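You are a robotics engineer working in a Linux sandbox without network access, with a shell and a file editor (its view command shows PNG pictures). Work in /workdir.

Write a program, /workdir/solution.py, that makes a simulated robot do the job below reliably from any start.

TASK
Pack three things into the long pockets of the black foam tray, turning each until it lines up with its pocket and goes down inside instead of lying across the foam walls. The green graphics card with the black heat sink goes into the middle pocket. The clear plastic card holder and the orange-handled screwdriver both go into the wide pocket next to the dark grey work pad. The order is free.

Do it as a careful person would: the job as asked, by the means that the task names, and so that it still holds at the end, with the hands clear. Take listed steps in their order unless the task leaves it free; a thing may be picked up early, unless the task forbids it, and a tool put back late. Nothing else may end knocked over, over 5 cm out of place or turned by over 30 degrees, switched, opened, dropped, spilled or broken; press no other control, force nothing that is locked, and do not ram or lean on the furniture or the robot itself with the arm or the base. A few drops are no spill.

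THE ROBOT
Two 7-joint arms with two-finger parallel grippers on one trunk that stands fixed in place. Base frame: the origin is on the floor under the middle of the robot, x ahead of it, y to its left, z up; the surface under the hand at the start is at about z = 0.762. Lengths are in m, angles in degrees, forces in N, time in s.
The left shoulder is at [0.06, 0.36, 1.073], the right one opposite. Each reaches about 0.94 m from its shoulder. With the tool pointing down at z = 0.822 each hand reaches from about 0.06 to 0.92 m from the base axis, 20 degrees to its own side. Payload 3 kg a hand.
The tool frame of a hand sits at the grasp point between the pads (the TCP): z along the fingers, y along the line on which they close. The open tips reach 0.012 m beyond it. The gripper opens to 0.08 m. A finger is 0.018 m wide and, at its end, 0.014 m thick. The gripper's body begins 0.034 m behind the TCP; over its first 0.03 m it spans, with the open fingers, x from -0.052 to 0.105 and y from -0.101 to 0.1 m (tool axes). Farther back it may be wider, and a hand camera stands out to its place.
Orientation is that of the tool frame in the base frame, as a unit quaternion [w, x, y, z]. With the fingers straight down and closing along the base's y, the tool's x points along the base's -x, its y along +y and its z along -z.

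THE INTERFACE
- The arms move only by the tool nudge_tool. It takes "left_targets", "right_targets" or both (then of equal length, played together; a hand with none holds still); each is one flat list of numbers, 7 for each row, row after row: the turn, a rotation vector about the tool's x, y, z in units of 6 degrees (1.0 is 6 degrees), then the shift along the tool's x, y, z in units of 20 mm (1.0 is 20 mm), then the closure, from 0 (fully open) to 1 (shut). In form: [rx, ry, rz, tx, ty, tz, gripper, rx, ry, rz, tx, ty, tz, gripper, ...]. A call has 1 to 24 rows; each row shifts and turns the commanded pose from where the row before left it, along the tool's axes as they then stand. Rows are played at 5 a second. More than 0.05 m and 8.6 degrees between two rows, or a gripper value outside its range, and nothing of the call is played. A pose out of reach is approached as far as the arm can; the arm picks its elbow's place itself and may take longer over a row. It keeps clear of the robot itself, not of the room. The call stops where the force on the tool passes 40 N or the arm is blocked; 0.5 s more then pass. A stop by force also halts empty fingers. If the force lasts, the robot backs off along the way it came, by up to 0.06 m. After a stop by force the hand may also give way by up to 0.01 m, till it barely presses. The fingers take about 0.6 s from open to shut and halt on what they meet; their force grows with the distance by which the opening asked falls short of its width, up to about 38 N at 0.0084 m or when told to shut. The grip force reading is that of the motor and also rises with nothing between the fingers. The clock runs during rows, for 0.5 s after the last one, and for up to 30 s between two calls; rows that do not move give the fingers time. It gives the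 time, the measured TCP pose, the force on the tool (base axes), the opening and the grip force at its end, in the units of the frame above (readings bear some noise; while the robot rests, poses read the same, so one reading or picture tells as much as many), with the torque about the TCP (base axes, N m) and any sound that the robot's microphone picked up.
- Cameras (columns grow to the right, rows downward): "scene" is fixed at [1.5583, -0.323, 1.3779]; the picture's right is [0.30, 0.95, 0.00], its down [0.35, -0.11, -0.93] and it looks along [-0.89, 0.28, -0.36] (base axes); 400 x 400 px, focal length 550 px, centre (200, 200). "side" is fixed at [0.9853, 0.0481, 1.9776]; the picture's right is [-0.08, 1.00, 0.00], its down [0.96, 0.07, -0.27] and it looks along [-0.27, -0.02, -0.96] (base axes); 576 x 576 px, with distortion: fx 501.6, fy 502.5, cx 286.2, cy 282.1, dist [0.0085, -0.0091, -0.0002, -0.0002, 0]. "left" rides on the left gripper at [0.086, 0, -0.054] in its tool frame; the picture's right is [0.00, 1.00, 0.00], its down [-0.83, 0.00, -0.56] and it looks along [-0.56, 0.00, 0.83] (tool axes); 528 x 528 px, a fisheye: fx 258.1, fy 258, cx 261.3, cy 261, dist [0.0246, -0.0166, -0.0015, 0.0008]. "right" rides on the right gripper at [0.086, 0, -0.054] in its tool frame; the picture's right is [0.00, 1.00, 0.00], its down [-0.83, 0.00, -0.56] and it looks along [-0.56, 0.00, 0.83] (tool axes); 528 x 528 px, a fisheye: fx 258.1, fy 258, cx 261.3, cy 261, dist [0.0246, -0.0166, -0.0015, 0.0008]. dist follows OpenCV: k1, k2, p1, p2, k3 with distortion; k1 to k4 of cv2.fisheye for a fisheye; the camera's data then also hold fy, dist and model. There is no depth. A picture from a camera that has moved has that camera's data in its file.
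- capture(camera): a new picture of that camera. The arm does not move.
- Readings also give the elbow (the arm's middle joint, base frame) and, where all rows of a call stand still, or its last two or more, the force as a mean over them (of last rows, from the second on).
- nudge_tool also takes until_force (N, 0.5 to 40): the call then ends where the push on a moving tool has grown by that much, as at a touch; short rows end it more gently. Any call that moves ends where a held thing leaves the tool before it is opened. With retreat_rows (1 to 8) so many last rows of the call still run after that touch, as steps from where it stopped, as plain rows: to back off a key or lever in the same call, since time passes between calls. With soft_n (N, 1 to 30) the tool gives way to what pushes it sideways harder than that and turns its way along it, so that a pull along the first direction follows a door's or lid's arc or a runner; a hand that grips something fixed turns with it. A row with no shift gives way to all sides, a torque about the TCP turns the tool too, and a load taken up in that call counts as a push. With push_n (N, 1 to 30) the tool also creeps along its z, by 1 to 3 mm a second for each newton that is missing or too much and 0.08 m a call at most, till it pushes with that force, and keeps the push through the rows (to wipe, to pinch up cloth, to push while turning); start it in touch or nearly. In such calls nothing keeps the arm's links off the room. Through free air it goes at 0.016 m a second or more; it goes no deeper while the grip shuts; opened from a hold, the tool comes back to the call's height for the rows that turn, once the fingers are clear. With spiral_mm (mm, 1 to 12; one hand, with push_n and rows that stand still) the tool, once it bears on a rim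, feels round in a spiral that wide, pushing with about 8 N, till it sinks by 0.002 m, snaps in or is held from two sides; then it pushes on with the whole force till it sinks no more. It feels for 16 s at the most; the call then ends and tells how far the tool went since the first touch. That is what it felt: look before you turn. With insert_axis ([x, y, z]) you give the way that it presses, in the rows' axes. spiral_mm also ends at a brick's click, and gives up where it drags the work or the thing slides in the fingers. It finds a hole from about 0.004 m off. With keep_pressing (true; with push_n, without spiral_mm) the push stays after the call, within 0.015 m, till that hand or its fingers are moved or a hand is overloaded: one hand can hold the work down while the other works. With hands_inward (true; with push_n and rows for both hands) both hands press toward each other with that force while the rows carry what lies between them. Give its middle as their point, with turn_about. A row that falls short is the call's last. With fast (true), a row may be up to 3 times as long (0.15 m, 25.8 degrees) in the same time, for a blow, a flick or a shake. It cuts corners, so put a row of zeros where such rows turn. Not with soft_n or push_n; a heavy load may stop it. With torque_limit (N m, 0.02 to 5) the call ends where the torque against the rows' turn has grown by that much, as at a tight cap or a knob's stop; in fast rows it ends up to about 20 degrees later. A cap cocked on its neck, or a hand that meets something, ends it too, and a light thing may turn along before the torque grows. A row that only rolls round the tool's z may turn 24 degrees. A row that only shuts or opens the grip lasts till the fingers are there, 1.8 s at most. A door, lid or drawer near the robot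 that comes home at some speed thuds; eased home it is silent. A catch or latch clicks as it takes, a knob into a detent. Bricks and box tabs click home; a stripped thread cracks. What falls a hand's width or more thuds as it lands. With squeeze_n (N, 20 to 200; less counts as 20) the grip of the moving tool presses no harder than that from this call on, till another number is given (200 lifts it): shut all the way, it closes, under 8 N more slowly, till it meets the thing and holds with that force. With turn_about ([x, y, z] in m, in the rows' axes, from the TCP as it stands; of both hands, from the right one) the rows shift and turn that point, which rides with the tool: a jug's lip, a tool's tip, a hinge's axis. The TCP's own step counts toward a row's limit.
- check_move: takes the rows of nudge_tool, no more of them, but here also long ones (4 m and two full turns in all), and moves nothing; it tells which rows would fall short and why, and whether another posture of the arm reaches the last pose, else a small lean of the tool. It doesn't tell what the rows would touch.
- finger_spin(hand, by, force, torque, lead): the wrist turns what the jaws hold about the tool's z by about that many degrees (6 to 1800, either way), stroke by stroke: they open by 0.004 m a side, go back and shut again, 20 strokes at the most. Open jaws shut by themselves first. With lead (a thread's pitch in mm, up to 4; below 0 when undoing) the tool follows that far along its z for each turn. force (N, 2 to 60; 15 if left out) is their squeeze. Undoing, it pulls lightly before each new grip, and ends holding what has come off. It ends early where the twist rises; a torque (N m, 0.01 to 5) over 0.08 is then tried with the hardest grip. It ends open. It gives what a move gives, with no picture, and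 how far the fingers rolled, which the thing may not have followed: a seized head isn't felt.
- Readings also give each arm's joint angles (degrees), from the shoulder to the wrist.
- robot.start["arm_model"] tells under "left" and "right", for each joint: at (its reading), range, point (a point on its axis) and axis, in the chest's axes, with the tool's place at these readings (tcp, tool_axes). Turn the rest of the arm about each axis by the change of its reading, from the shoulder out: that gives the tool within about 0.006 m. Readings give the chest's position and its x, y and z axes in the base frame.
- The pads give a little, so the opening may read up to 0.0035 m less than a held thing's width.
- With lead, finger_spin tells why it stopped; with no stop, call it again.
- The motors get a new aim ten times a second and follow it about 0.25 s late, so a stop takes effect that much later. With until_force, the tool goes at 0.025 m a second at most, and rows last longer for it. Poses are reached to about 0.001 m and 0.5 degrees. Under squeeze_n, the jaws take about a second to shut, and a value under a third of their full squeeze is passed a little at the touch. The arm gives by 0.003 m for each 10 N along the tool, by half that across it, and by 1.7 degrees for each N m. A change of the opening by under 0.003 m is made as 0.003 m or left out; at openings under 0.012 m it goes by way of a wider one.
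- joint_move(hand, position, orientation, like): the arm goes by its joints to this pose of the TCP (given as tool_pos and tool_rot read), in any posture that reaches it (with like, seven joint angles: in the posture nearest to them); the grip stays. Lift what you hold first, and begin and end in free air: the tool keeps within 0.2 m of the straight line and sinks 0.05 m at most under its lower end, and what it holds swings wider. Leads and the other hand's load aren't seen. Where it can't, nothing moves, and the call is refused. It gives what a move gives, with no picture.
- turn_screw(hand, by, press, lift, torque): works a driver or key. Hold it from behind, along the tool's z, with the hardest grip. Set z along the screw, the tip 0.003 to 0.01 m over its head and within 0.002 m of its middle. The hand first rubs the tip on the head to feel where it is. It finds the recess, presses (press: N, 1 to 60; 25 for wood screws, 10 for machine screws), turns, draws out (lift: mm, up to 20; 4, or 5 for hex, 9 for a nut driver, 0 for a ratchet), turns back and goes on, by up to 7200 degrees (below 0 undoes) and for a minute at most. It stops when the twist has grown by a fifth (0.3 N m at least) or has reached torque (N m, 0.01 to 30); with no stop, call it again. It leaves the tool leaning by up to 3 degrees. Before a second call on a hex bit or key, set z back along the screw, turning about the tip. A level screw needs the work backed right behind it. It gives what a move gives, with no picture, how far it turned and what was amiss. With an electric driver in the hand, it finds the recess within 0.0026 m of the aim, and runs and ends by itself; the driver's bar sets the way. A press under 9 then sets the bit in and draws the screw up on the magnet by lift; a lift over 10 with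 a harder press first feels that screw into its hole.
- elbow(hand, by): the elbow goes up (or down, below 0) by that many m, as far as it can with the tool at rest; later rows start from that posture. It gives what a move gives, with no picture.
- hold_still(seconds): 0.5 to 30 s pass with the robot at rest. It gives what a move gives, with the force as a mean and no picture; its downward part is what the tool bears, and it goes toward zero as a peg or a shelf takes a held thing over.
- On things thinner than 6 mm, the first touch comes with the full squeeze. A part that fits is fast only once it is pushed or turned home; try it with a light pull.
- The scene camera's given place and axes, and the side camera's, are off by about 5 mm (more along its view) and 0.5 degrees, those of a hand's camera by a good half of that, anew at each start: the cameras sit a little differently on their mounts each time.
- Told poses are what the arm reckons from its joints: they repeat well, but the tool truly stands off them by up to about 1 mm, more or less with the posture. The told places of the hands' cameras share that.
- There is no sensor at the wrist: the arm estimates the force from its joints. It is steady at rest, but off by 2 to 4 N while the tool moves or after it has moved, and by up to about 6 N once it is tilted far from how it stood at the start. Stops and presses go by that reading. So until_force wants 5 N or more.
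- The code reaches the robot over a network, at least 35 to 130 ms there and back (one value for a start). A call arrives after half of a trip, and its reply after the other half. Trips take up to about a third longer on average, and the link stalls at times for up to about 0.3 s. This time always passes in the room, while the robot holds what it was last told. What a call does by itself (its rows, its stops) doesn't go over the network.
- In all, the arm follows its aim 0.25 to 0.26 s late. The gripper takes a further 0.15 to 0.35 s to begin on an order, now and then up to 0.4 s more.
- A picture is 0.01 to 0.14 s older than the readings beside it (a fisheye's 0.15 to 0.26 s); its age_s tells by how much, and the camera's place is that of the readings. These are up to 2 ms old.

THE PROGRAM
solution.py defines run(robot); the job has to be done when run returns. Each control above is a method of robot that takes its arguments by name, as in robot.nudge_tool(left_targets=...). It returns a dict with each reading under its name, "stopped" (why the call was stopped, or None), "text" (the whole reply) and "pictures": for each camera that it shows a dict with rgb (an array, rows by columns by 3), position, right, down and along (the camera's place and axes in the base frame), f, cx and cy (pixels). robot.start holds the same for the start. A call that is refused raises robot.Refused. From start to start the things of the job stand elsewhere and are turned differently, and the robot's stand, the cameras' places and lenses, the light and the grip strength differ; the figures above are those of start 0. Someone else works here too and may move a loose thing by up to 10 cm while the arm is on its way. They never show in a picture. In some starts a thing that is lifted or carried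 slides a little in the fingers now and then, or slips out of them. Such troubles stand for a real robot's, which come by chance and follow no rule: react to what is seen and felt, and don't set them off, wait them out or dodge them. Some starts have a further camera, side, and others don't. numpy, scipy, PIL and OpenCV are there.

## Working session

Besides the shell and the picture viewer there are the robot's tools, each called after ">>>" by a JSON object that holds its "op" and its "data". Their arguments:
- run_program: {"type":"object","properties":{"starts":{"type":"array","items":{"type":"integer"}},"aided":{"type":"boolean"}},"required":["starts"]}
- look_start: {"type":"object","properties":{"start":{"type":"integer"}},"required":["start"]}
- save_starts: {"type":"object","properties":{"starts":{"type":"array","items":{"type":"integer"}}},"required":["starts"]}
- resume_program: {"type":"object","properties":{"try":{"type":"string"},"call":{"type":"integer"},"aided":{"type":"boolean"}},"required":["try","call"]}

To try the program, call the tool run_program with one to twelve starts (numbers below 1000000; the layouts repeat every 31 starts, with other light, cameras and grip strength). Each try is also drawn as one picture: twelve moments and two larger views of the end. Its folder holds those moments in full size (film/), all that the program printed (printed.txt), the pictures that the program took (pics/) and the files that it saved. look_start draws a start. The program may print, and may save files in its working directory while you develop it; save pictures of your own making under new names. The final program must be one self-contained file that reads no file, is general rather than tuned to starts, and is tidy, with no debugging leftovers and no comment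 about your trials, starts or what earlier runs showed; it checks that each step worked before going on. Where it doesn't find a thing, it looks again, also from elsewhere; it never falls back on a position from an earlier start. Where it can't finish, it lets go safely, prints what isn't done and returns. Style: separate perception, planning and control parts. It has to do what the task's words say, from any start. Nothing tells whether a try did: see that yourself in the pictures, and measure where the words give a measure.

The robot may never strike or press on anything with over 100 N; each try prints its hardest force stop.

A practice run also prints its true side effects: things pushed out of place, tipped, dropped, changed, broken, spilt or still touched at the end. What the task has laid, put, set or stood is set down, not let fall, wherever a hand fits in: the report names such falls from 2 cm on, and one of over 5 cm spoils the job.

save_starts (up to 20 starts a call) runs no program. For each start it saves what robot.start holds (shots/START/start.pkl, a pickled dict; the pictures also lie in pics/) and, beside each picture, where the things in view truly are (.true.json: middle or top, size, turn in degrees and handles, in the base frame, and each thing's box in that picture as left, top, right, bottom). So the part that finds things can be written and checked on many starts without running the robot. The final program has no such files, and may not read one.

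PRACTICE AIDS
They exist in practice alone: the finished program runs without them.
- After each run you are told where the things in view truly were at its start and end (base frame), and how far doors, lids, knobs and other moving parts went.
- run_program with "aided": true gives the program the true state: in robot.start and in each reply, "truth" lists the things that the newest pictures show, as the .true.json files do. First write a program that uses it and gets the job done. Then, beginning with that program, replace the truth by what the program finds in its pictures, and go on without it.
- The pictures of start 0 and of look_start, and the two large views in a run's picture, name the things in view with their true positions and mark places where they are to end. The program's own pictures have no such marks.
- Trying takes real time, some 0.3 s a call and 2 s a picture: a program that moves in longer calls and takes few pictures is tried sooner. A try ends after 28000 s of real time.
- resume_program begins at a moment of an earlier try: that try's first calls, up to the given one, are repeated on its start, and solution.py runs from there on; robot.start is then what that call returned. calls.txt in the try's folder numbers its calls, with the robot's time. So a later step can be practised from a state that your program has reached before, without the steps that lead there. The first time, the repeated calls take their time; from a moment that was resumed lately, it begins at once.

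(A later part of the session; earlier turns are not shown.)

```bash
cd /workdir; ls; ls runs | tail -30; wc -l src/*.py; cat runs/020_start143/trace.txt | head -300
```

```text
build.sh
dev
pics
runs
shots
solution.py
src
src_bak3
src_bak4
src_bak5
start0
018_start116
018_start117
018_start118
018_start119
018_start120
018_start135
018_start136
018_start141
019_start121
019_start122
019_start123
019_start124
019_start125
019_start126
019_start127
019_start128
019_start129
019_start130
019_start131
019_start132
020_start133
020_start134
020_start138
020_start140
020_start142
020_start143
020_start144
020_start145
020_start158
020_start189
   92 src/a_head.py
  354 src/b_shapes.py
  313 src/c_perc.py
  393 src/d_plan.py
  455 src/e_ctrl.py
 1607 total
[0s c0] find_tray: [692.8, -134.5, 0.0] ypr[-44.8, 0.0, 0.0] (1.7)
[0s c0] sight: graphics card True [-212.8, 104.9, 762.0] ypr[0.5, 0.0, 0.0] [0.62, 0.23, 0.62, 0.22, 0.62, 0.21, 0.62, 0.62] (2.5)
[0s c0] sight: screwdriver True [111.4, 130.8, 873.1] ypr[-3.4, 2.5, 0.0] [0.69, 0.51, 0.52, 0.46, 0.51, 0.69, 0.72, 0.72] (1.6)
[0s c0] sight: card holder True [-120.3, 291.1, 765.0] ypr[31.4, 0.0, 0.0] [0.52, 0.37, 0.34, 0.52, 0.35, 0.34, 0.3, 0.32, 0.3, 0.32, 0.35, 0.34, 0.54, 0.54] (5.5)
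[16s] elbow left pred [0.0, -53.0, -13.0, 149.0, -10.0, 84.0, -7.0] real [-1.0, -53.0, -13.0, 149.0, -10.0, 84.0, -7.0] sw 18 -> [-10.0, -52.0, -6.0, 149.0, -5.0, 83.0, -13.0] sw 8 dt 1.1 moved 0.5
[21s c5] look: #0 right tool [115.5, -83.1, 988.9] ypr[15.2, 0.1, -0.0] q [2.0, 24.0, 6.0, 98.0, -3.0, 58.0, 39.0] (0.0)
[21s c5] tray_offset: [-1.7, -0.1, 0.0] ypr[-0.1, 0.0, 0.0] sc 0.68 (0.0)
[21s c5] sight: graphics card False [-211.3, 104.5, 762.0] ypr[0.6, 0.0, 0.0] [0.18, 0.19, 0.17, 0.17, 0.17, 0.12, 0.19, 0.19, 0.0, 0.0] (0.4)
[21s c5] sight: screwdriver True [108.0, 131.1, 873.1] ypr[-2.3, 2.5, 0.0] [0.8, 0.8, 0.51, 0.41, 0.51, 0.43, 0.82, 0.82, 0.8, 0.82] (0.3)
[21s c5] sight: card holder False [-119.2, 291.0, 765.0] ypr[31.5, 0.0, 0.0] [0.24, 0.2, 0.17, 0.16, 0.22, 0.19, 0.18, 0.13, 0.15, 0.22, 0.22, 0.1, 0.24, 0.23, 0.0, 0.0] (0.5)
[21s c5] plan_transfer: right cost 4.7 grasp [45.0, -3.0, 18.0] ypr[0.0, 8.0, 0.0] open 0.062 spot None (1.8)
[29s c8] look: #1 right tool [-157.7, 102.5, 838.6] ypr[0.4, 7.8, -0.2] q [26.0, 48.0, 9.0, 81.0, 1.0, 53.0, 76.0] (0.0)
[29s c8] sight: graphics card True [-211.4, 106.0, 762.0] ypr[0.1, 0.0, 0.0] [0.56, 0.3, 0.56, 0.3, 0.31, 0.14, 0.56, 0.56, 0.56, 0.56] (0.4)
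[29s c8] plan_transfer: right cost 3.3 grasp [45.0, -3.0, 18.0] ypr[0.0, 8.0, 0.0] open 0.062 spot None (0.2)
[34s c10] creep: True short 0.5 F [0.2, -0.2, 0.6] w 0.0619 (0.0)
[36s c11] shut: w 0.0457 (0.0)
[40s c13] look: #2 right tool [-158.8, 101.5, 838.9] ypr[0.4, 7.9, -0.1] q [26.0, 48.0, 9.0, 82.0, 1.0, 53.0, 76.0] (0.0)
[40s c13] check_held: graphics card change [-1.1, 1.0, 0.5] ypr[0.0, -0.3, 0.0] [0.54, 0.54, 0.56] w 0.0457 (0.2)
[52s c18] look: #3 right tool [43.8, -143.1, 941.0] ypr[-178.6, -13.8, 2.7] q [-19.0, 20.0, 28.0, 113.0, -0.0, 60.0, -129.0] (0.0)
[52s c18] check_held: graphics card change [-0.6, -0.7, 1.0] ypr[0.0, -1.2, 0.0] [0.54, 0.5, 0.5] w 0.0456 (0.2)
[52s c18] rims_offset: 2.8 (0.0)
[58s c21] plan_descent: cost 2.6 thing [87.0, -151.3, 806.7] ypr[-178.0, -18.0, 7.3] tool [51.3, -146.7, 838.3] ypr[-176.8, -8.6, 7.0] swing 0 (0.0)
[64s c23] creep: True short 0.8 F [-1.1, -0.5, -0.2] w 0.0456 (0.0)
[71s c27] look: #4 right tool [49.0, -145.3, 935.9] ypr[-176.9, -8.9, 7.2] q [-18.0, 22.0, 29.0, 112.0, -9.0, 61.0, -124.0] (0.0)
[71s c27] sight: graphics card True [82.7, -150.4, 777.0] ypr[179.5, 0.0, 0.0] [0.55, 0.55, 0.13, 0.53, 0.26, 0.17, 0.6, 0.61, 0.56, 0.61, 0.61] (0.5)
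[71s c27] plan_transfer: right cost 7.8 grasp [-37.0, -0.3, 4.6] ypr[-179.1, 37.9, -5.1] open 0.043 spot None (4.6)
[83s c32] look: #5 right tool [35.6, 129.2, 927.7] ypr[179.0, 35.1, -4.7] q [18.0, 51.0, 13.0, 69.0, -53.0, 56.0, -81.0] (0.0)
[83s c32] sight: screwdriver True [105.7, 130.5, 873.1] ypr[-1.9, 2.5, -0.0] [0.68, 0.31, 0.56, 0.26, 0.25, 0.38, 0.67, 0.57, 0.67, 0.67] (0.4)
[83s c32] plan_transfer: right cost 5.4 grasp [-37.0, -0.3, 4.6] ypr[176.9, 37.9, -5.1] open 0.043 spot None (1.8)
[91s c34] creep: True short 0.7 F [-0.4, 0.4, 0.2] w 0.0426 (0.0)
[92s c35] shut: w 0.0313 (0.0)
[96s c37] look: #6 right tool [32.8, 130.9, 927.5] ypr[174.9, 35.4, -4.7] q [20.0, 53.0, 12.0, 66.0, -51.0, 59.0, -79.0] (0.0)
[96s c37] check_held: screwdriver change [0.5, -0.1, 1.0] ypr[0.7, 1.3, -0.6] [0.55, 0.6, 0.59] w 0.0313 (0.1)
[98s c39] look: #7 right tool [38.5, 1.4, 925.0] ypr[178.5, 25.5, -0.8] q [7.0, 31.0, 16.0, 100.0, -45.0, 47.0, -83.0] (0.0)
[98s c39] check_held: screwdriver change [0.9, 0.4, 0.8] ypr[-0.0, -0.8, 0.0] [0.61, 0.64, 0.64] w 0.0313 (0.1)
[98s c39] rims_offset: 1.1 (0.0)
[100s c40] plan_descent: cost 1.5 thing [80.6, -0.5, 815.5] ypr[-0.9, 10.9, 0.5] tool [43.1, 0.3, 828.0] ypr[179.8, 7.6, -0.6] swing 19 (0.0)
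[107s c42] creep: True short 0.3 F [-1.0, -0.5, 1.8] w 0.0312 (0.0)
[115s c46] look: #8 right tool [40.4, 2.5, 927.4] ypr[179.9, 7.0, -0.9] q [-7.0, 36.0, 29.0, 94.0, -29.0, 53.0, -100.0] (0.0)
[115s c46] sight: screwdriver True [85.0, -2.3, 792.6] ypr[-8.7, 2.5, 0.0] [0.82, 0.12, 0.12, 0.39, 0.82, 0.47, 0.81, 0.81, 0.82, 0.81, 0.84] (0.4)
[115s c46] plan_transfer: left cost 7.0 grasp [-29.0, -8.0, 35.0] ypr[-90.0, 0.0, 0.0] open 0.045 spot [-133.0, 198.4, 762.0] ypr[40.0, 0.0, 0.0] (2.9)
[126s] elbow right pred [-41.0, -57.0, 19.0, 149.0, 16.0, 87.0, -31.0] real [-40.0, -57.0, 19.0, 149.0, 16.0, 86.0, -30.0] sw 29 -> [-24.0, -54.0, 8.0, 149.0, 6.0, 84.0, -20.0] sw 12 dt 1.2 moved 0.7
[133s c52] look: #9 left tool [-139.7, 270.2, 860.7] ypr[-58.4, -0.1, 0.0] q [12.0, 51.0, 6.0, 73.0, -5.0, 57.0, -85.0] (0.0)
[133s c52] sight: card holder True [-121.4, 298.4, 765.0] ypr[31.4, 0.0, 0.0] [0.82, 0.82, 0.82, 0.36, 0.43, 0.23, 0.3, 0.25, 0.19, 0.29, 0.33, 0.36, 0.8, 0.8, 0.82, 0.8] (0.8)
[133s c52] plan_transfer: left cost 5.6 grasp [-29.0, -8.0, 35.0] ypr[-90.0, 0.0, 0.0] open 0.045 spot [-133.0, 198.4, 762.0] ypr[40.0, 0.0, 0.0] (0.5)
[139s c54] creep: True short 0.7 F [1.3, 1.3, -0.2] w 0.045 (0.0)
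[141s c55] shut: w 0.0 (0.0)
Trouble with the card holder: the fingers have not got it.
[149s c60] look: #10 left tool [-129.7, 313.6, 955.5] ypr[-60.4, -0.3, -0.1] q [10.0, 53.0, 7.0, 54.0, -6.0, 73.0, -90.0] (0.0)
[149s c60] sight: card holder True [-149.9, 343.0, 762.0] ypr[29.3, 0.0, 0.0] [0.87, 0.87, 0.4, 0.4, 0.41, 0.4, 0.46, 0.4, 0.34, 0.37, 0.41, 0.38, 0.89, 0.89, 0.87, 0.89] (0.9)
[149s c60] plan_transfer: left cost 6.7 grasp [-29.0, -8.0, 35.0] ypr[-90.0, 0.0, 0.0] open 0.045 spot [-165.3, 198.4, 762.0] ypr[20.0, 0.0, 0.0] (2.7)
[156s c63] look: #11 left tool [-171.1, 323.3, 857.8] ypr[-60.9, 0.1, 0.1] q [6.0, 51.0, 7.0, 72.0, -6.0, 57.0, -92.0] (0.0)
[156s c63] sight: card holder True [-149.8, 343.7, 762.0] ypr[29.6, 0.0, 0.0] [0.88, 0.88, 0.38, 0.3, 0.43, 0.89, 0.34, 0.24, 0.2, 0.34, 0.3, 0.4, 0.89, 0.89, 0.88, 0.89] (0.8)
[156s c63] plan_transfer: left cost 5.6 grasp [-29.0, -8.0, 35.0] ypr[-90.0, 0.0, 0.0] open 0.045 spot [-165.3, 198.4, 762.0] ypr[20.0, 0.0, 0.0] (0.4)
[162s c65] creep: True short 0.7 F [0.0, 0.3, 2.7] w 0.045 (0.0)
[163s c66] shut: w 0.0193 (0.0)
[167s c68] look: #12 left tool [-171.0, 323.2, 857.0] ypr[-60.8, -0.3, 0.2] q [6.0, 51.0, 7.0, 72.0, -7.0, 56.0, -92.0] (0.0)
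[167s c68] check_held: card holder change [-0.8, -0.3, -0.0] ypr[0.0, -0.8, -0.0] [0.77, 0.77, 0.76] w 0.0193 (0.1)
[169s c69] plan_descent: cost 0.0 thing [-165.3, 198.4, 762.0] ypr[20.0, 0.0, 0.0] tool [-189.8, 181.8, 798.0] ypr[-70.0, 0.8, -0.0] swing None (0.0)
[173s c70] creep: True short 0.6 F [2.0, 1.6, 0.5] w 0.0193 (0.0)
[179s c74] look: #13 left tool [-189.2, 182.1, 858.3] ypr[-70.3, 0.7, -0.0] q [12.0, 36.0, 9.0, 100.0, -9.0, 45.0, -89.0] (0.0)
[179s c74] sight: card holder True [-164.9, 198.7, 762.0] ypr[20.1, 0.0, 0.0] [0.88, 0.88, 0.88, 0.39, 0.38, 0.39, 0.33, 0.24, 0.23, 0.35, 0.36, 0.36, 0.88, 0.88, 0.88, 0.88] (0.7)
[179s c74] plan_transfer: right cost 3.7 grasp [-29.0, -8.0, 35.0] ypr[90.0, -8.0, 0.0] open 0.045 spot None (1.5)
[191s] elbow right pred [17.0, 61.0, 33.0, 65.0, -30.0, 55.0, -16.0] real [18.0, 60.0, 30.0, 65.0, -27.0, 54.0, -17.0] sw 26 -> [33.0, 56.0, 7.0, 66.0, -2.0, 51.0, -28.0] sw 6 dt 1.4 moved 0.3
[194s c79] look: #14 right tool [-187.2, 174.5, 856.1] ypr[110.1, -8.0, 0.2] q [32.0, 56.0, 7.0, 66.0, -2.0, 51.0, -28.0] (0.0)
[194s c79] sight: card holder True [-163.9, 194.5, 762.0] ypr[19.2, 0.0, 0.0] [0.67, 0.68, 0.68, 0.27, 0.67, 0.14, 0.27, 0.27, 0.23, 0.25, 0.27, 0.25, 0.68, 0.68, 0.68, 0.68] (0.8)
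[194s c79] plan_transfer: right cost 2.2 grasp [-29.0, -8.0, 35.0] ypr[90.0, -8.0, 0.0] open 0.045 spot None (0.4)
[200s c81] creep: True short 0.6 F [-1.5, -0.1, 0.9] w 0.045 (0.0)
[201s c82] shut: w 0.0195 (0.0)
[205s c84] look: #15 right tool [-186.2, 170.5, 856.5] ypr[109.2, -8.0, 0.3] q [32.0, 55.0, 7.0, 68.0, -2.0, 50.0, -27.0] (0.0)
[205s c84] check_held: card holder change [1.5, -0.4, -0.8] ypr[-0.0, -0.7, -0.0] [0.31, 0.29, 0.22] w 0.0195 (0.1)
   stop c86: in row 6 (right hand): the force on the tool passed its limit at 45 N (t F [-1.8, 0.4, -1.0] w 0.0193 z 0.9245
Trouble with the card holder: the right hand did not get through: stopped in row 6 (right hand): the force on the tool passed its limit at 45 N (the readings are from after the stop); the commanded pose is now the measured one.
[209s c87] shut: w 0.0193 (0.0)
   stop c88: in row 4 (right hand): the force on the tool changed by as much as was a F [-0.9, 0.8, 0.2] w 0.0195 z 0.92
   stop c89: in row 4 (right hand): the force on the tool changed by as much as was a F [-1.0, 1.1, 1.1] w 0.0196 z 0.9184
[212s c89] creep: False short 84.3 F [-1.0, 1.1, 1.1] w 0.0196 (0.0)
[224s c95] look: #16 right tool [-106.8, 142.6, 1005.1] ypr[0.2, -0.2, -0.3] q [37.0, 50.0, -10.0, 52.0, 7.0, 78.0, 74.0] (0.0)
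[224s c95] sight: card holder True [-71.1, 118.5, 816.9] ypr[21.4, -49.9, -1.0] [0.37, 0.29, 0.23, 0.29, 0.25, 0.25, 0.31, 0.05, 0.28, 0.27, 0.26, 0.23, 0.73, 0.3, 0.16, 0.2] (0.8)
[224s c95] plan_transfer: right cost 3.6 grasp [-29.0, -8.0, 35.0] ypr[90.0, 0.0, 0.0] open 0.045 spot None (1.7)
[232s] elbow right pred [60.0, 42.0, -22.0, 101.0, -61.0, 36.0, 29.0] real [60.0, 42.0, -23.0, 101.0, -60.0, 36.0, 29.0] sw 15 -> [50.0, 40.0, -11.0, 100.0, -69.0, 41.0, 32.0] sw 7 dt 1.2 moved 0.3
[234s c99] look: #17 right tool [-155.1, 80.3, 856.5] ypr[110.6, 0.6, -49.9] q [50.0, 40.0, -11.0, 100.0, -69.0, 41.0, 32.0] (0.0)
[234s c99] sight: card holder True [-71.0, 120.0, 815.5] ypr[20.7, -49.8, -0.3] [0.35, 0.21, 0.35, 0.26, 0.2, 0.24, 0.15, 0.13, 0.17, 0.22, 0.26, 0.27, 0.36, 0.36, 0.16, 0.44, 0.76] (0.7)
[234s c99] plan_transfer: right cost 2.1 grasp [-29.0, -8.0, 35.0] ypr[90.0, 0.0, 0.0] open 0.045 spot None (0.2)
[240s c101] creep: True short 1.0 F [-0.3, -0.6, -0.5] w 0.0445 (0.0)
[242s c102] shut: w 0.0193 (0.0)
[245s c104] look: #18 right tool [-154.0, 82.5, 855.0] ypr[110.3, 0.4, -49.4] q [50.0, 41.0, -11.0, 99.0, -68.0, 41.0, 31.0] (0.0)
   !! check_held: it does not sit in the fingers as it should
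Trouble with the card holder: it does not sit in the fingers as it should.
[246s c105] shut: w 0.0195 (0.0)
   stop c106: in row 19 (right hand): the force on the tool changed by as much as was  F [-1.7, 0.1, 0.7] w 0.0195 z 0.8233
[250s c106] creep: True short 5.8 F [-1.7, 0.1, 0.7] w 0.0195 (0.0)
[258s c111] look: #19 right tool [-66.5, 101.0, 1004.9] ypr[105.2, 0.2, -0.4] q [18.0, 41.0, 14.0, 70.0, -10.0, 71.0, -28.0] (0.0)
[258s c111] sight: card holder False [-71.0, 120.0, 815.5] ypr[20.7, -49.8, -0.3] [0.27, 0.31, 0.2, 0.26, 0.29, 0.24, 0.34, 0.28, 0.23, 0.26, 0.26, 0.25, 0.33, 0.37, 0.2, 0.23, 0.22] (0.9)
[258s c111] sight: card holder False [-71.0, 120.0, 815.5] ypr[20.7, -49.8, -0.3] [0.27, 0.31, 0.2, 0.22, 0.25, 0.13, 0.35, 0.37, 0.31, 0.26, 0.26, 0.26, 0.43, 0.33, 0.29, 0.3, 0.29, 0.44, 0.41, 0.29, 0.2, 0.27, 0.29] (3.4)
[266s c113] look: #20 right tool [-92.6, 119.3, 1004.5] ypr[0.0, 0.0, -0.1] q [31.0, 43.0, -2.0, 64.0, 1.0, 73.0, 74.0] (0.0)
[266s c113] sight: card holder False [-71.0, 120.0, 815.5] ypr[20.7, -49.8, -0.3] [0.39, 0.38, 0.27, 0.33, 0.32, 0.32, 0.47, 0.31, 0.33, 0.3, 0.27, 0.29, 0.5, 0.39, 0.13, 0.26, 0.38] (2.0)
[266s c113] sight: card holder True [-95.5, 117.6, 787.0] ypr[-171.8, 18.1, 5.6] [0.3, 0.3, 0.3, 0.3, 0.25, 0.27, 0.3, 0.24, 0.47, 0.17, 0.18, 0.15, 0.5, 0.62, 0.59, 0.61, 0.61, 0.59, 0.38, 0.61, 0.61, 0.38, 0.39, 0.35, 0.31, 0.21, 0.39, 0.37] (3.7)
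[266s c113] plan_transfer: right cost 4.5 grasp [-29.0, -8.0, 35.0] ypr[-90.0, -8.0, 0.0] open 0.045 spot None (1.6)
[279s c116] look: #21 right tool [-98.4, 127.6, 885.9] ypr[98.9, -2.4, -18.1] q [30.0, 46.0, 5.0, 80.0, -27.0, 48.0, -4.0] (0.0)
[279s c116] sight: card holder False [-95.5, 117.6, 787.0] ypr[-171.8, 18.1, 5.6] [0.18, 0.24, 0.17, 0.28, 0.17, 0.16, 0.19, 0.2, 0.22, 0.25, 0.25, 0.22, 0.31, 0.34, 0.16, 0.18, 0.31] (0.7)
Trouble with the card holder: it is no longer where it was.
[284s] elbow right pred [11.0, 51.0, 33.0, 57.0, -26.0, 78.0, -126.0] real [12.0, 51.0, 33.0, 56.0, -26.0, 78.0, -126.0] sw 26 -> [15.0, 50.0, 25.0, 57.0, -20.0, 77.0, -128.0] sw 19 dt 1.1 moved 0.0
[287s c120] look: #22 right tool [-80.0, 129.0, 1004.9] ypr[-150.0, -0.1, 0.2] q [15.0, 50.0, 25.0, 57.0, -20.0, 77.0, -128.0] (0.0)
[287s c120] sight: card holder False [-95.5, 117.6, 787.0] ypr[-171.8, 18.1, 5.6] [0.26, 0.41, 0.32, 0.21, 0.24, 0.32, 0.28, 0.32, 0.28, 0.35, 0.33, 0.43, 0.45, 0.45, 0.32, 0.33, 0.32] (0.9)
[287s c120] sight: card holder False [-95.5, 117.6, 787.0] ypr[-171.8, 18.1, 5.6] [0.26, 0.41, 0.27, 0.23, 0.24, 0.21, 0.29, 0.32, 0.28, 0.35, 0.33, 0.33, 0.46, 0.38, 0.33, 0.43, 0.44, 0.38, 0.32, 0.33, 0.33] (3.6)
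[302s] elbow left pred [5.0, 27.0, 33.0, 100.0, -34.0, 51.0, 69.0] real [7.0, 27.0, 31.0, 100.0, -32.0, 51.0, 68.0] sw 14 -> [17.0, 25.0, 19.0, 100.0, -26.0, 49.0, 64.0] sw 8 dt 1.2 moved 0.6
[304s c125] look: #23 left tool [-127.8, 60.1, 993.5] ypr[59.9, -15.0, 0.2] q [17.0, 25.0, 19.0, 100.0, -26.0, 49.0, 64.0] (0.0)
[304s c125] sight: card holder True [-96.3, 110.2, 786.5] ypr[-178.7, 20.2, 4.3] [0.3, 0.29, 0.32, 0.39, 0.35, 0.32, 0.22, 0.22, 0.24, 0.27, 0.27, 0.29, 0.44, 0.36, 0.35, 0.36, 0.54] (1.7)
[304s c125] plan_transfer: right cost 4.4 grasp [-29.0, -8.0, 35.0] ypr[-90.0, -8.0, 0.0] open 0.045 spot None (2.0)
[312s] elbow left pred [-3.0, -52.0, -11.0, 149.0, -8.0, 83.0, -9.0] real [-3.0, -52.0, -11.0, 149.0, -9.0, 83.0, -9.0] sw 16 -> [-16.0, -51.0, -2.0, 149.0, -1.0, 82.0, -17.0] sw 2 dt 1.2 moved 0.5
[317s] elbow right pred [9.0, 51.0, 35.0, 80.0, -56.0, 59.0, 16.0] real [10.0, 51.0, 34.0, 80.0, -54.0, 59.0, 15.0] sw 26 -> [22.0, 46.0, 16.0, 81.0, -38.0, 52.0, 9.0] sw 11 dt 1.2 moved 0.3
[320s c131] look: #24 right tool [-102.7, 118.0, 885.2] ypr[92.3, -3.4, -19.7] q [22.0, 46.0, 16.0, 81.0, -38.0, 52.0, 10.0] (0.0)
[320s c131] sight: card holder False [-96.3, 110.2, 786.5] ypr[-178.7, 20.2, 4.3] [0.32, 0.23, 0.24, 0.19, 0.19, 0.19, 0.18, 0.15, 0.28, 0.23, 0.28, 0.28, 0.36, 0.27, 0.23, 0.26, 0.41] (0.8)
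Trouble with the card holder: it is no longer where it was.
< truncated lines 164-254 >
..., -88.0] (0.0)
[598s c224] sight: card holder True [-99.3, 113.6, 784.7] ypr[3.2, -2.9, -4.6] [0.41, 0.33, 0.43, 0.41, 0.37, 0.39, 0.45, 0.39, 0.34, 0.47, 0.47, 0.41, 0.45, 0.52, 0.56, 0.77] (2.2)
[598s c224] plan_transfer: right cost 3.6 grasp [-29.0, -8.0, 35.0] ypr[90.0, -8.0, 0.0] open 0.045 spot None (1.8)
[612s c228] look: #51 right tool [-132.7, 104.4, 879.7] ypr[93.4, -3.5, -2.6] q [21.0, 44.0, 15.0, 85.0, -16.0, 49.0, -7.0] (0.0)
[612s c228] sight: card holder False [-99.3, 113.6, 784.7] ypr[3.2, -2.9, -4.6] [0.18, 0.16, 0.31, 0.24, 0.18, 0.23, 0.17, 0.18, 0.15, 0.24, 0.27, 0.16, 0.31, 0.24, 0.21, 0.21, 0.19] (0.8)
Trouble with the card holder: it is no longer where it was.
[622s] elbow left pred [9.0, 43.0, 31.0, 56.0, -20.0, 86.0, 64.0] real [11.0, 42.0, 28.0, 55.0, -19.0, 86.0, 64.0] sw 20 -> [18.0, 40.0, 15.0, 56.0, -10.0, 85.0, 60.0] sw 10 dt 1.2 moved 0.6
[623s c232] look: #52 left tool [-91.2, 143.8, 1099.6] ypr[75.2, -0.0, 0.0] q [18.0, 40.0, 15.0, 56.0, -10.0, 85.0, 60.0] (0.0)
[623s c232] sight: card holder False [-99.3, 113.6, 784.7] ypr[3.2, -2.9, -4.6] [0.43, 0.48, 0.47, 0.36, 0.43, 0.4, 0.48, 0.46, 0.37, 0.31, 0.45, 0.33, 0.48, 0.47, 0.21, 0.23, 0.35] (1.0)
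[623s c232] sight: card holder False [-99.3, 113.6, 784.7] ypr[3.2, -2.9, -4.6] [0.24, 0.44, 0.43, 0.21, 0.42, 0.43, 0.37, 0.48, 0.37, 0.46, 0.31, 0.45, 0.49, 0.56, 0.45, 0.49, 0.37, 0.46, 0.49, 0.49, 0.45, 0.47, 0.28, 0.36, 0.35] (3.7)
[631s c234] look: #53 left tool [-162.9, 96.0, 992.9] ypr[15.0, -14.8, -0.1] q [4.0, 19.0, 25.0, 112.0, -12.0, 37.0, 6.0] (0.0)
[631s c234] sight: card holder False [-99.3, 113.6, 784.7] ypr[3.2, -2.9, -4.6] [0.31, 0.35, 0.25, 0.33, 0.29, 0.24, 0.44, 0.35, 0.43, 0.2, 0.23, 0.23, 0.51, 0.43, 0.22, 0.3, 0.26] (1.7)
[631s c234] sight: card holder False [-99.3, 113.6, 784.7] ypr[3.2, -2.9, -4.6] [0.11, 0.17, 0.13, 0.21, 0.11, 0.12, 0.24, 0.14, 0.14, 0.24, 0.13, 0.14, 0.25, 0.42, 0.46, 0.39, 0.33, 0.4, 0.37, 0.39, 0.46, 0.45, 0.31, 0.4, 0.4, 0.31, 0.22, 0.3, 0.3] (3.5)
[638s c236] look: #54 left tool [-264.4, 74.4, 1101.1] ypr[-15.1, -0.1, -0.0] q [-3.0, 1.0, 31.0, 113.0, -0.0, 66.0, -33.0] (0.0)
[638s c236] sight: card holder True [-95.5, 97.4, 788.8] ypr[7.1, -8.7, -8.2] [0.32, 0.36, 0.36, 0.37, 0.32, 0.3, 0.62, 0.44, 0.42, 0.43, 0.47, 0.37, 0.68, 0.48, 0.49, 0.76, 0.73] (2.3)
[638s c236] plan_transfer: right cost 3.5 grasp [-29.0, -8.0, 35.0] ypr[90.0, 0.0, 0.0] open 0.045 spot None (1.7)
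[651s] elbow right pred [23.0, 48.0, 17.0, 75.0, -26.0, 66.0, -3.0] real [24.0, 48.0, 17.0, 75.0, -25.0, 66.0, -4.0] sw 12 -> [24.0, 48.0, 17.0, 75.0, -25.0, 66.0, -4.0] sw 12 dt 0.9 moved 0.5
[652s c240] look: #55 right tool [-139.2, 98.2, 878.5] ypr[95.7, 8.2, -8.6] q [24.0, 48.0, 17.0, 75.0, -25.0, 66.0, -4.0] (0.0)
[652s c240] sight: card holder False [-95.5, 97.4, 788.8] ypr[7.1, -8.7, -8.2] [0.2, 0.21, 0.16, 0.28, 0.19, 0.18, 0.28, 0.28, 0.3, 0.27, 0.22, 0.3, 0.32, 0.28, 0.22, 0.23, 0.27] (0.7)
Trouble with the card holder: it is no longer where it was.
[656s c243] look: #56 right tool [-95.5, -15.3, 1052.1] ypr[90.3, -15.0, -0.0] q [1.0, 8.0, 26.0, 116.0, 2.0, 42.0, -20.0] (0.0)
[656s c243] sight: card holder False [-95.5, 97.4, 788.8] ypr[7.1, -8.7, -8.2] [0.36, 0.39, 0.37, 0.33, 0.32, 0.26, 0.33, 0.3, 0.31, 0.39, 0.38, 0.24, 0.41, 0.43, 0.28, 0.34, 0.33] (0.9)
[656s c243] sight: card holder False [-95.5, 97.4, 788.8] ypr[7.1, -8.7, -8.2] [0.37, 0.36, 0.36, 0.33, 0.39, 0.37, 0.36, 0.28, 0.42, 0.39, 0.34, 0.38, 0.41, 0.44, 0.44, 0.41, 0.38, 0.39, 0.39, 0.44, 0.42, 0.36, 0.28, 0.34, 0.14] (3.7)
[669s] elbow left pred [3.0, 29.0, 30.0, 82.0, -15.0, 73.0, -41.0] real [4.0, 29.0, 29.0, 82.0, -14.0, 74.0, -41.0] sw 14 -> [15.0, 26.0, 14.0, 82.0, -6.0, 72.0, -45.0] sw 7 dt 1.2 moved 0.1
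[670s c247] look: #57 left tool [-141.4, 126.1, 1075.5] ypr[-29.8, -0.1, -0.0] q [15.0, 26.0, 14.0, 82.0, -6.0, 72.0, -45.0] (0.0)
[670s c247] sight: card holder True [-92.4, 114.5, 828.3] ypr[13.6, -28.4, 18.1] [0.43, 0.45, 0.46, 0.42, 0.36, 0.32, 0.46, 0.37, 0.37, 0.33, 0.35, 0.33, 0.46, 0.46, 0.32, 0.48, 0.53] (2.1)
[670s c247] plan_transfer: right cost 3.5 grasp [-29.0, -8.0, 35.0] ypr[90.0, 0.0, 0.0] open 0.045 spot None (1.7)
[682s] elbow right pred [1.0, 36.0, 36.0, 108.0, -81.0, 32.0, 31.0] real [2.0, 36.0, 34.0, 108.0, -79.0, 32.0, 30.0] sw 19 -> [30.0, 30.0, 2.0, 110.0, -61.0, 18.0, 24.0] sw 1 dt 1.7 moved 0.2
[685s c252] look: #58 right tool [-147.8, 64.1, 891.1] ypr[112.4, -15.9, -29.8] q [30.0, 30.0, 2.0, 110.0, -61.0, 18.0, 24.0] (0.0)
[685s c252] sight: card holder False [-92.4, 114.5, 828.3] ypr[13.6, -28.4, 18.1] [0.18, 0.24, 0.25, 0.23, 0.27, 0.25, 0.2, 0.17, 0.2, 0.24, 0.24, 0.24, 0.28, 0.33, 0.1, 0.13, 0.23] (0.8)
Trouble with the card holder: it is no longer where it was.
[690s c255] look: #59 right tool [-101.1, 82.9, 954.5] ypr[74.9, -14.8, 0.2] q [12.0, 31.0, 20.0, 99.0, -16.0, 38.0, 10.0] (0.0)
[690s c255] sight: card holder False [-92.4, 114.5, 828.3] ypr[13.6, -28.4, 18.1] [0.34, 0.19, 0.2, 0.24, 0.2, 0.22, 0.23, 0.21, 0.23, 0.32, 0.27, 0.26, 0.37, 0.33, 0.19, 0.22, 0.28] (0.9)
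[690s c255] sight: card holder False [-92.4, 114.5, 828.3] ypr[13.6, -28.4, 18.1] [0.18, 0.24, 0.19, 0.19, 0.22, 0.2, 0.12, 0.16, 0.13, 0.11, 0.26, 0.15, 0.26, 0.36, 0.38, 0.38, 0.37, 0.28, 0.24, 0.35, 0.51, 0.5, 0.49, 0.39, 0.34, 0.32, 0.17, 0.2, 0.28] (3.5)
[705s c259] look: #60 left tool [-78.2, 166.5, 1074.0] ypr[-104.8, -0.2, 0.0] q [22.0, 47.0, 6.0, 48.0, -4.0, 86.0, -123.0] (0.0)
[705s c259] sight: card holder False [-92.4, 114.5, 828.3] ypr[13.6, -28.4, 18.1] [0.49, 0.49, 0.5, 0.46, 0.48, 0.5, 0.46, 0.46, 0.47, 0.49, 0.51, 0.51, 0.5, 0.5, 0.36, 0.38, 0.33] (2.3)
[705s c259] sight: card holder False [-92.4, 114.5, 828.3] ypr[13.6, -28.4, 18.1] [0.5, 0.42, 0.44, 0.45, 0.43, 0.45, 0.39, 0.37, 0.41, 0.5, 0.5, 0.25, 0.49, 0.52, 0.49, 0.46, 0.46, 0.52, 0.4, 0.24, 0.28, 0.44] (3.7)
[715s c261] look: #61 left tool [-281.8, 80.1, 990.1] ypr[-14.9, -15.2, 0.2] q [22.0, 0.0, 3.0, 135.0, 16.0, 33.0, -47.0] (0.0)
[715s c261] sight: card holder True [-96.5, 99.5, 780.6] ypr[8.1, -6.0, 1.4] [0.31, 0.56, 0.31, 0.34, 0.31, 0.34, 0.5, 0.49, 0.36, 0.35, 0.33, 0.27, 0.78, 0.56, 0.31, 0.78, 0.54] (1.5)
[715s c261] plan_transfer: right cost 4.7 grasp [-29.0, -8.0, 35.0] ypr[90.0, 0.0, -6.0] open 0.045 spot None (1.8)
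[726s] elbow right pred [17.0, 42.0, 22.0, 92.0, -35.0, 48.0, 3.0] real [18.0, 42.0, 21.0, 92.0, -33.0, 48.0, 2.0] sw 14 -> [24.0, 40.0, 13.0, 92.0, -27.0, 46.0, -1.0] sw 8 dt 1.0 moved 0.4
[728s c266] look: #62 right tool [-137.9, 83.7, 869.7] ypr[98.0, -1.4, -11.9] q [24.0, 40.0, 13.0, 92.0, -27.0, 46.0, -1.0] (0.0)
[728s c266] sight: card holder False [-96.5, 99.5, 780.6] ypr[8.1, -6.0, 1.4] [0.2, 0.22, 0.2, 0.21, 0.19, 0.22, 0.19, 0.18, 0.17, 0.19, 0.21, 0.23, 0.22, 0.2, 0.24, 0.28, 0.31] (0.7)
Trouble with the card holder: it is no longer where it was.
[734s] elbow right pred [5.0, 60.0, 41.0, 52.0, -22.0, 84.0, -115.0] real [6.0, 60.0, 40.0, 51.0, -21.0, 85.0, -116.0] sw 34 -> [21.0, 54.0, 8.0, 52.0, 6.0, 83.0, -125.0] sw 7 dt 1.5 moved 0.4
[736s c270] look: #63 right tool [-67.4, 109.5, 954.9] ypr[-164.9, -14.8, 0.5] q [21.0, 54.0, 8.0, 52.0, 5.0, 83.0, -125.0] (0.0)
[736s c270] sight: card holder False [-96.5, 99.5, 780.6] ypr[8.1, -6.0, 1.4] [0.3, 0.24, 0.25, 0.25, 0.26, 0.16, 0.23, 0.3, 0.23, 0.29, 0.19, 0.3, 0.31, 0.29, 0.21, 0.21, 0.27] (0.8)
[736s c270] sight: card holder False [-96.5, 99.5, 780.6] ypr[8.1, -6.0, 1.4] [0.14, 0.3, 0.28, 0.28, 0.25, 0.14, 0.3, 0.3, 0.3, 0.15, 0.29, 0.3, 0.31, 0.43, 0.23, 0.43, 0.42, 0.38, 0.29, 0.38, 0.4, 0.28, 0.42, 0.4, 0.42, 0.21, 0.21, 0.23] (2.9)
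[742s c272] look: #64 right tool [-47.2, 115.1, 1073.4] ypr[-164.9, -0.3, 0.2] q [24.0, 47.0, 5.0, 48.0, -3.0, 86.0, -123.0] (0.0)
[742s c272] sight: card holder False [-96.5, 99.5, 780.6] ypr[8.1, -6.0, 1.4] [0.39, 0.31, 0.37, 0.35, 0.37, 0.34, 0.33, 0.36, 0.37, 0.33, 0.32, 0.31, 0.37, 0.37, 0.24, 0.21, 0.24] (2.2)
[742s c272] sight: card holder False [-96.5, 99.5, 780.6] ypr[8.1, -6.0, 1.4] [0.35, 0.36, 0.24, 0.36, 0.24, 0.35, 0.33, 0.18, 0.2, 0.32, 0.33, 0.21, 0.37, 0.37, 0.34, 0.36, 0.37, 0.4, 0.24, 0.24, 0.24] (3.1)
[752s c274] look: #65 right tool [-130.4, -117.7, 1065.8] ypr[105.1, -15.3, -0.1] q [23.0, -11.0, 2.0, 135.0, 13.0, 43.0, -43.0] (0.0)
[752s c274] sight: card holder False [-96.5, 99.5, 780.6] ypr[8.1, -6.0, 1.4] [0.36, 0.43, 0.37, 0.48, 0.42, 0.35, 0.45, 0.36, 0.35, 0.43, 0.38, 0.41, 0.49, 0.44, 0.13, 0.18, 0.24] (1.8)
[761s c277] look: #66 left tool [-200.6, 395.2, 1012.1] ypr[-60.1, -0.1, -0.2] q [7.0, 48.0, -3.0, 54.0, 2.0, 78.0, -100.0] (0.0)
[761s c277] sight: card holder False [-96.5, 99.5, 780.6] ypr[8.1, -6.0, 1.4] [0.44, 0.45, 0.41, 0.44, 0.45, 0.41, 0.56, 0.51, 0.56, 0.43, 0.38, 0.41, 0.58, 0.58, 0.27, 0.37, 0.4] (1.6)
[765s c279] look: #67 left tool [-132.8, 325.6, 1135.3] ypr[-15.2, -15.0, -0.0] q [11.0, 44.0, -3.0, 47.0, 14.0, 80.0, -52.0] (0.0)
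[765s c279] sight: card holder False [-96.5, 99.5, 780.6] ypr[8.1, -6.0, 1.4] [0.48, 0.43, 0.45, 0.43, 0.44, 0.42, 0.44, 0.48, 0.37, 0.45, 0.42, 0.39, 0.52, 0.48, 0.4, 0.44, 0.4] (2.3)
[772s] elbow left pred [-3.0, -52.0, -11.0, 149.0, -9.0, 83.0, -9.0] real [-2.0, -53.0, -12.0, 149.0, -10.0, 83.0, -7.0] sw 17 -> [-12.0, -52.0, -5.0, 150.0, -4.0, 82.0, -14.0] sw 7 dt 1.1 moved 0.5
[777s c283] look: #68 right tool [134.9, -92.5, 1124.9] ypr[74.6, -0.0, 0.0] q [7.0, 20.0, -2.0, 83.0, 1.0, 77.0, -24.0] (0.0)
[777s c283] sight: card holder False [-96.5, 99.5, 780.6] ypr[8.1, -6.0, 1.4] [0.41, 0.41, 0.33, 0.36, 0.28, 0.36, 0.39, 0.37, 0.39, 0.34, 0.4, 0.29, 0.43, 0.41, 0.09, 0.16, 0.16] (2.4)
[782s c285] look: #69 right tool [177.5, -21.4, 975.6] ypr[120.2, 0.2, 0.2] q [3.0, 43.0, 5.0, 69.0, -4.0, 68.0, -67.0] (0.0)
[782s c285] sight: card holder False [-96.5, 99.5, 780.6] ypr[8.1, -6.0, 1.4] [0.28, 0.34, 0.27, 0.26, 0.25, 0.3, 0.32, 0.35, 0.26, 0.29, 0.27, 0.19, 0.36, 0.34, 0.06, 0.08, 0.09] (1.3)
[787s c287] look: #70 right tool [146.1, -159.9, 976.0] ypr[45.1, -0.4, 0.1] q [8.0, 19.0, -7.0, 108.0, 3.0, 53.0, -1.0] (0.0)
[787s c287] sight: card holder False [-96.5, 99.5, 780.6] ypr[8.1, -6.0, 1.4] [0.28, 0.26, 0.28, 0.32, 0.27, 0.32, 0.39, 0.33, 0.35, 0.32, 0.33, 0.28, 0.41, 0.41, 0.14, 0.23, 0.23] (1.2)
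[794s] elbow right pred [2.0, -54.0, -10.0, 149.0, -8.0, 84.0, -3.0] real [2.0, -54.0, -10.0, 149.0, -8.0, 84.0, -3.0] sw 15 -> [2.0, -54.0, -10.0, 149.0, -8.0, 84.0, -3.0] sw 15 dt 0.9 moved 0.2
[799s c292] look: #71 left tool [-238.2, 537.4, 964.3] ypr[45.0, -14.9, 0.4] q [-4.0, 59.0, -0.0, 46.0, 1.0, 60.0, -4.0] (0.0)
[799s c292] sight: card holder False [-96.5, 99.5, 780.6] ypr[8.1, -6.0, 1.4] [0.38, 0.31, 0.35, 0.38, 0.36, 0.26, 0.36, 0.31, 0.28, 0.33, 0.28, 0.35, 0.44, 0.44, 0.0, 0.0, 0.0] (1.3)
The card holder is not to be found.
[810s c296] look: #72 right tool [113.1, -74.3, 988.4] ypr[-0.1, -0.1, 0.1] q [3.0, 26.0, 6.0, 96.0, -3.0, 59.0, 55.0] (0.0)
[810s c296] sight: graphics card True [88.1, -154.4, 777.0] ypr[178.8, 0.0, 0.0] [0.56, 0.28, 0.25, 0.22, 0.5, 0.11, 0.61, 0.61, 0.58, 0.61] (0.5)
[810s c296] sight: screwdriver True [84.9, -5.1, 792.6] ypr[-7.6, 2.5, 0.0] [0.76, 0.32, 0.5, 0.16, 0.33, 0.17, 0.77, 0.5, 0.76, 0.77] (0.3)
[810s c296] sight: card holder False [-96.5, 99.5, 780.6] ypr[8.1, -6.0, 1.4] [0.2, 0.21, 0.16, 0.21, 0.17, 0.28, 0.33, 0.34, 0.15, 0.33, 0.41, 0.41, 0.39, 0.42, 0.06, 0.06, 0.06] (0.6)
[822s c301] look: #73 left tool [-153.2, 133.7, 993.9] ypr[-29.8, -15.1, 0.2] q [14.0, 23.0, 10.0, 102.0, 11.0, 46.0, -58.0] (0.0)
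[822s c301] sight: card holder True [-96.7, 102.7, 780.9] ypr[4.7, 3.1, -0.1] [0.22, 0.26, 0.28, 0.23, 0.27, 0.27, 0.39, 0.38, 0.4, 0.37, 0.34, 0.28, 0.55, 0.42, 0.33, 0.45, 0.56] (1.0)
[822s c301] plan_transfer: left cost 7.6 grasp [12.0, 12.0, 15.0] ypr[0.0, -16.0, 0.0] open 0.068 spot [-133.0, 84.7, 762.0] ypr[0.0, 0.0, 0.0] (5.0)
[834s c305] look: #74 left tool [-97.6, 114.9, 852.7] ypr[4.9, -13.2, 0.1] q [26.0, 42.0, 2.0, 94.0, 3.0, 31.0, -15.0] (0.0)
[834s c305] sight: card holder False [-96.7, 102.7, 780.9] ypr[4.7, 3.1, -0.1] [0.23, 0.19, 0.29, 0.16, 0.28, 0.17, 0.37, 0.37, 0.37, 0.32, 0.23, 0.23, 0.37, 0.38, 0.32, 0.39] (0.8)
Trouble with the card holder: it is no longer where it was.
[841s c309] look: #75 left tool [-153.2, 4.5, 1051.8] ypr[59.6, -14.8, -0.1] q [44.0, 14.0, -6.0, 106.0, -13.0, 52.0, 60.0] (0.0)
[841s c309] sight: card holder False [-96.7, 102.7, 780.9] ypr[4.7, 3.1, -0.1] [0.29, 0.33, 0.29, 0.25, 0.3, 0.26, 0.35, 0.29, 0.16, 0.29, 0.3, 0.29, 0.36, 0.38, 0.24, 0.31] (0.9)
[841s c309] sight: card holder False [-96.7, 102.7, 780.9] ypr[4.7, 3.1, -0.1] [0.31, 0.31, 0.15, 0.17, 0.31, 0.23, 0.21, 0.18, 0.17, 0.18, 0.23, 0.15, 0.34, 0.59, 0.59, 0.59, 0.35, 0.38, 0.41, 0.44, 0.5, 0.5, 0.5, 0.35, 0.36, 0.36, 0.24, 0.37] (3.9)
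[848s c311] look: #76 left tool [-97.8, 131.3, 1098.8] ypr[90.3, 0.2, 0.1] q [32.0, 37.0, -9.0, 62.0, 6.0, 82.0, 70.0] (0.0)
[848s c311] sight: card holder False [-96.7, 102.7, 780.9] ypr[4.7, 3.1, -0.1] [0.45, 0.39, 0.47, 0.43, 0.45, 0.35, 0.42, 0.39, 0.39, 0.5, 0.47, 0.41, 0.47, 0.47, 0.32, 0.34] (2.6)
[848s c311] sight: card holder False [-96.7, 102.7, 780.9] ypr[4.7, 3.1, -0.1] [0.45, 0.45, 0.45, 0.34, 0.33, 0.2, 0.37, 0.37, 0.39, 0.47, 0.47, 0.44, 0.47, 0.47, 0.47, 0.47, 0.39, 0.42, 0.37, 0.45, 0.44, 0.49, 0.24, 0.26] (3.9)
[859s] elbow left pred [18.0, -58.0, -25.0, 148.0, -21.0, 88.0, 5.0] real [19.0, -58.0, -25.0, 148.0, -22.0, 88.0, 6.0] sw 39 -> [-0.0, -53.0, -13.0, 149.0, -10.0, 83.0, -7.0] sw 18 dt 1.3 moved 0.4
[864s c315] look: #77 right tool [-298.6, -73.8, 1063.9] ypr[45.1, -14.8, -0.4] q [8.0, -8.0, 40.0, 130.0, -9.0, 47.0, 54.0] (0.0)
[864s c315] sight: card holder False [-96.7, 102.7, 780.9] ypr[4.7, 3.1, -0.1] [0.37, 0.22, 0.34, 0.34, 0.32, 0.37, 0.54, 0.38, 0.4, 0.4, 0.33, 0.33, 0.55, 0.42, 0.39, 0.46] (1.8)
[870s] elbow right pred [1.0, -54.0, -9.0, 149.0, -8.0, 84.0, -4.0] real [1.0, -54.0, -10.0, 150.0, -8.0, 84.0, -4.0] sw 14 -> [1.0, -54.0, -10.0, 150.0, -8.0, 84.0, -4.0] sw 15 dt 0.9 moved 0.2
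[874s c319] look: #78 left tool [-349.3, 350.0, 1066.3] ypr[-0.2, -15.1, -0.1] q [18.0, 10.0, -22.0, 110.0, 19.0, 52.0, -59.0] (0.0)
[874s c319] sight: card holder True [-96.3, 103.8, 777.0] ypr[3.4, 0.0, 0.0] [0.43, 0.36, 0.37, 0.37, 0.34, 0.43, 0.4, 0.36, 0.39, 0.36, 0.38, 0.4, 0.46, 0.46, 0.62, 0.64] (2.2)
[874s c319] plan_transfer: left cost 7.3 grasp [12.0, 12.0, 15.0] ypr[0.0, -8.0, 0.0] open 0.068 spot [-133.0, 122.6, 762.0] ypr[0.0, 0.0, 0.0] (4.5)
[885s c322] look: #79 left tool [-93.3, 116.2, 851.6] ypr[3.3, -8.1, 0.0] q [38.0, 45.0, -13.0, 88.0, 16.0, 41.0, -23.0] (0.0)
[885s c322] sight: card holder False [-96.3, 103.8, 777.0] ypr[3.4, 0.0, 0.0] [0.29, 0.33, 0.3, 0.2, 0.25, 0.26, 0.24, 0.17, 0.24, 0.24, 0.21, 0.23, 0.38, 0.34, 0.16, 0.42] (0.7)
Trouble with the card holder: it is no longer where it was.
[891s c325] look: #80 left tool [-96.1, 137.9, 954.9] ypr[-89.9, -15.1, 0.2] q [18.0, 45.0, 8.0, 68.0, 8.0, 72.0, -114.0] (0.0)
```

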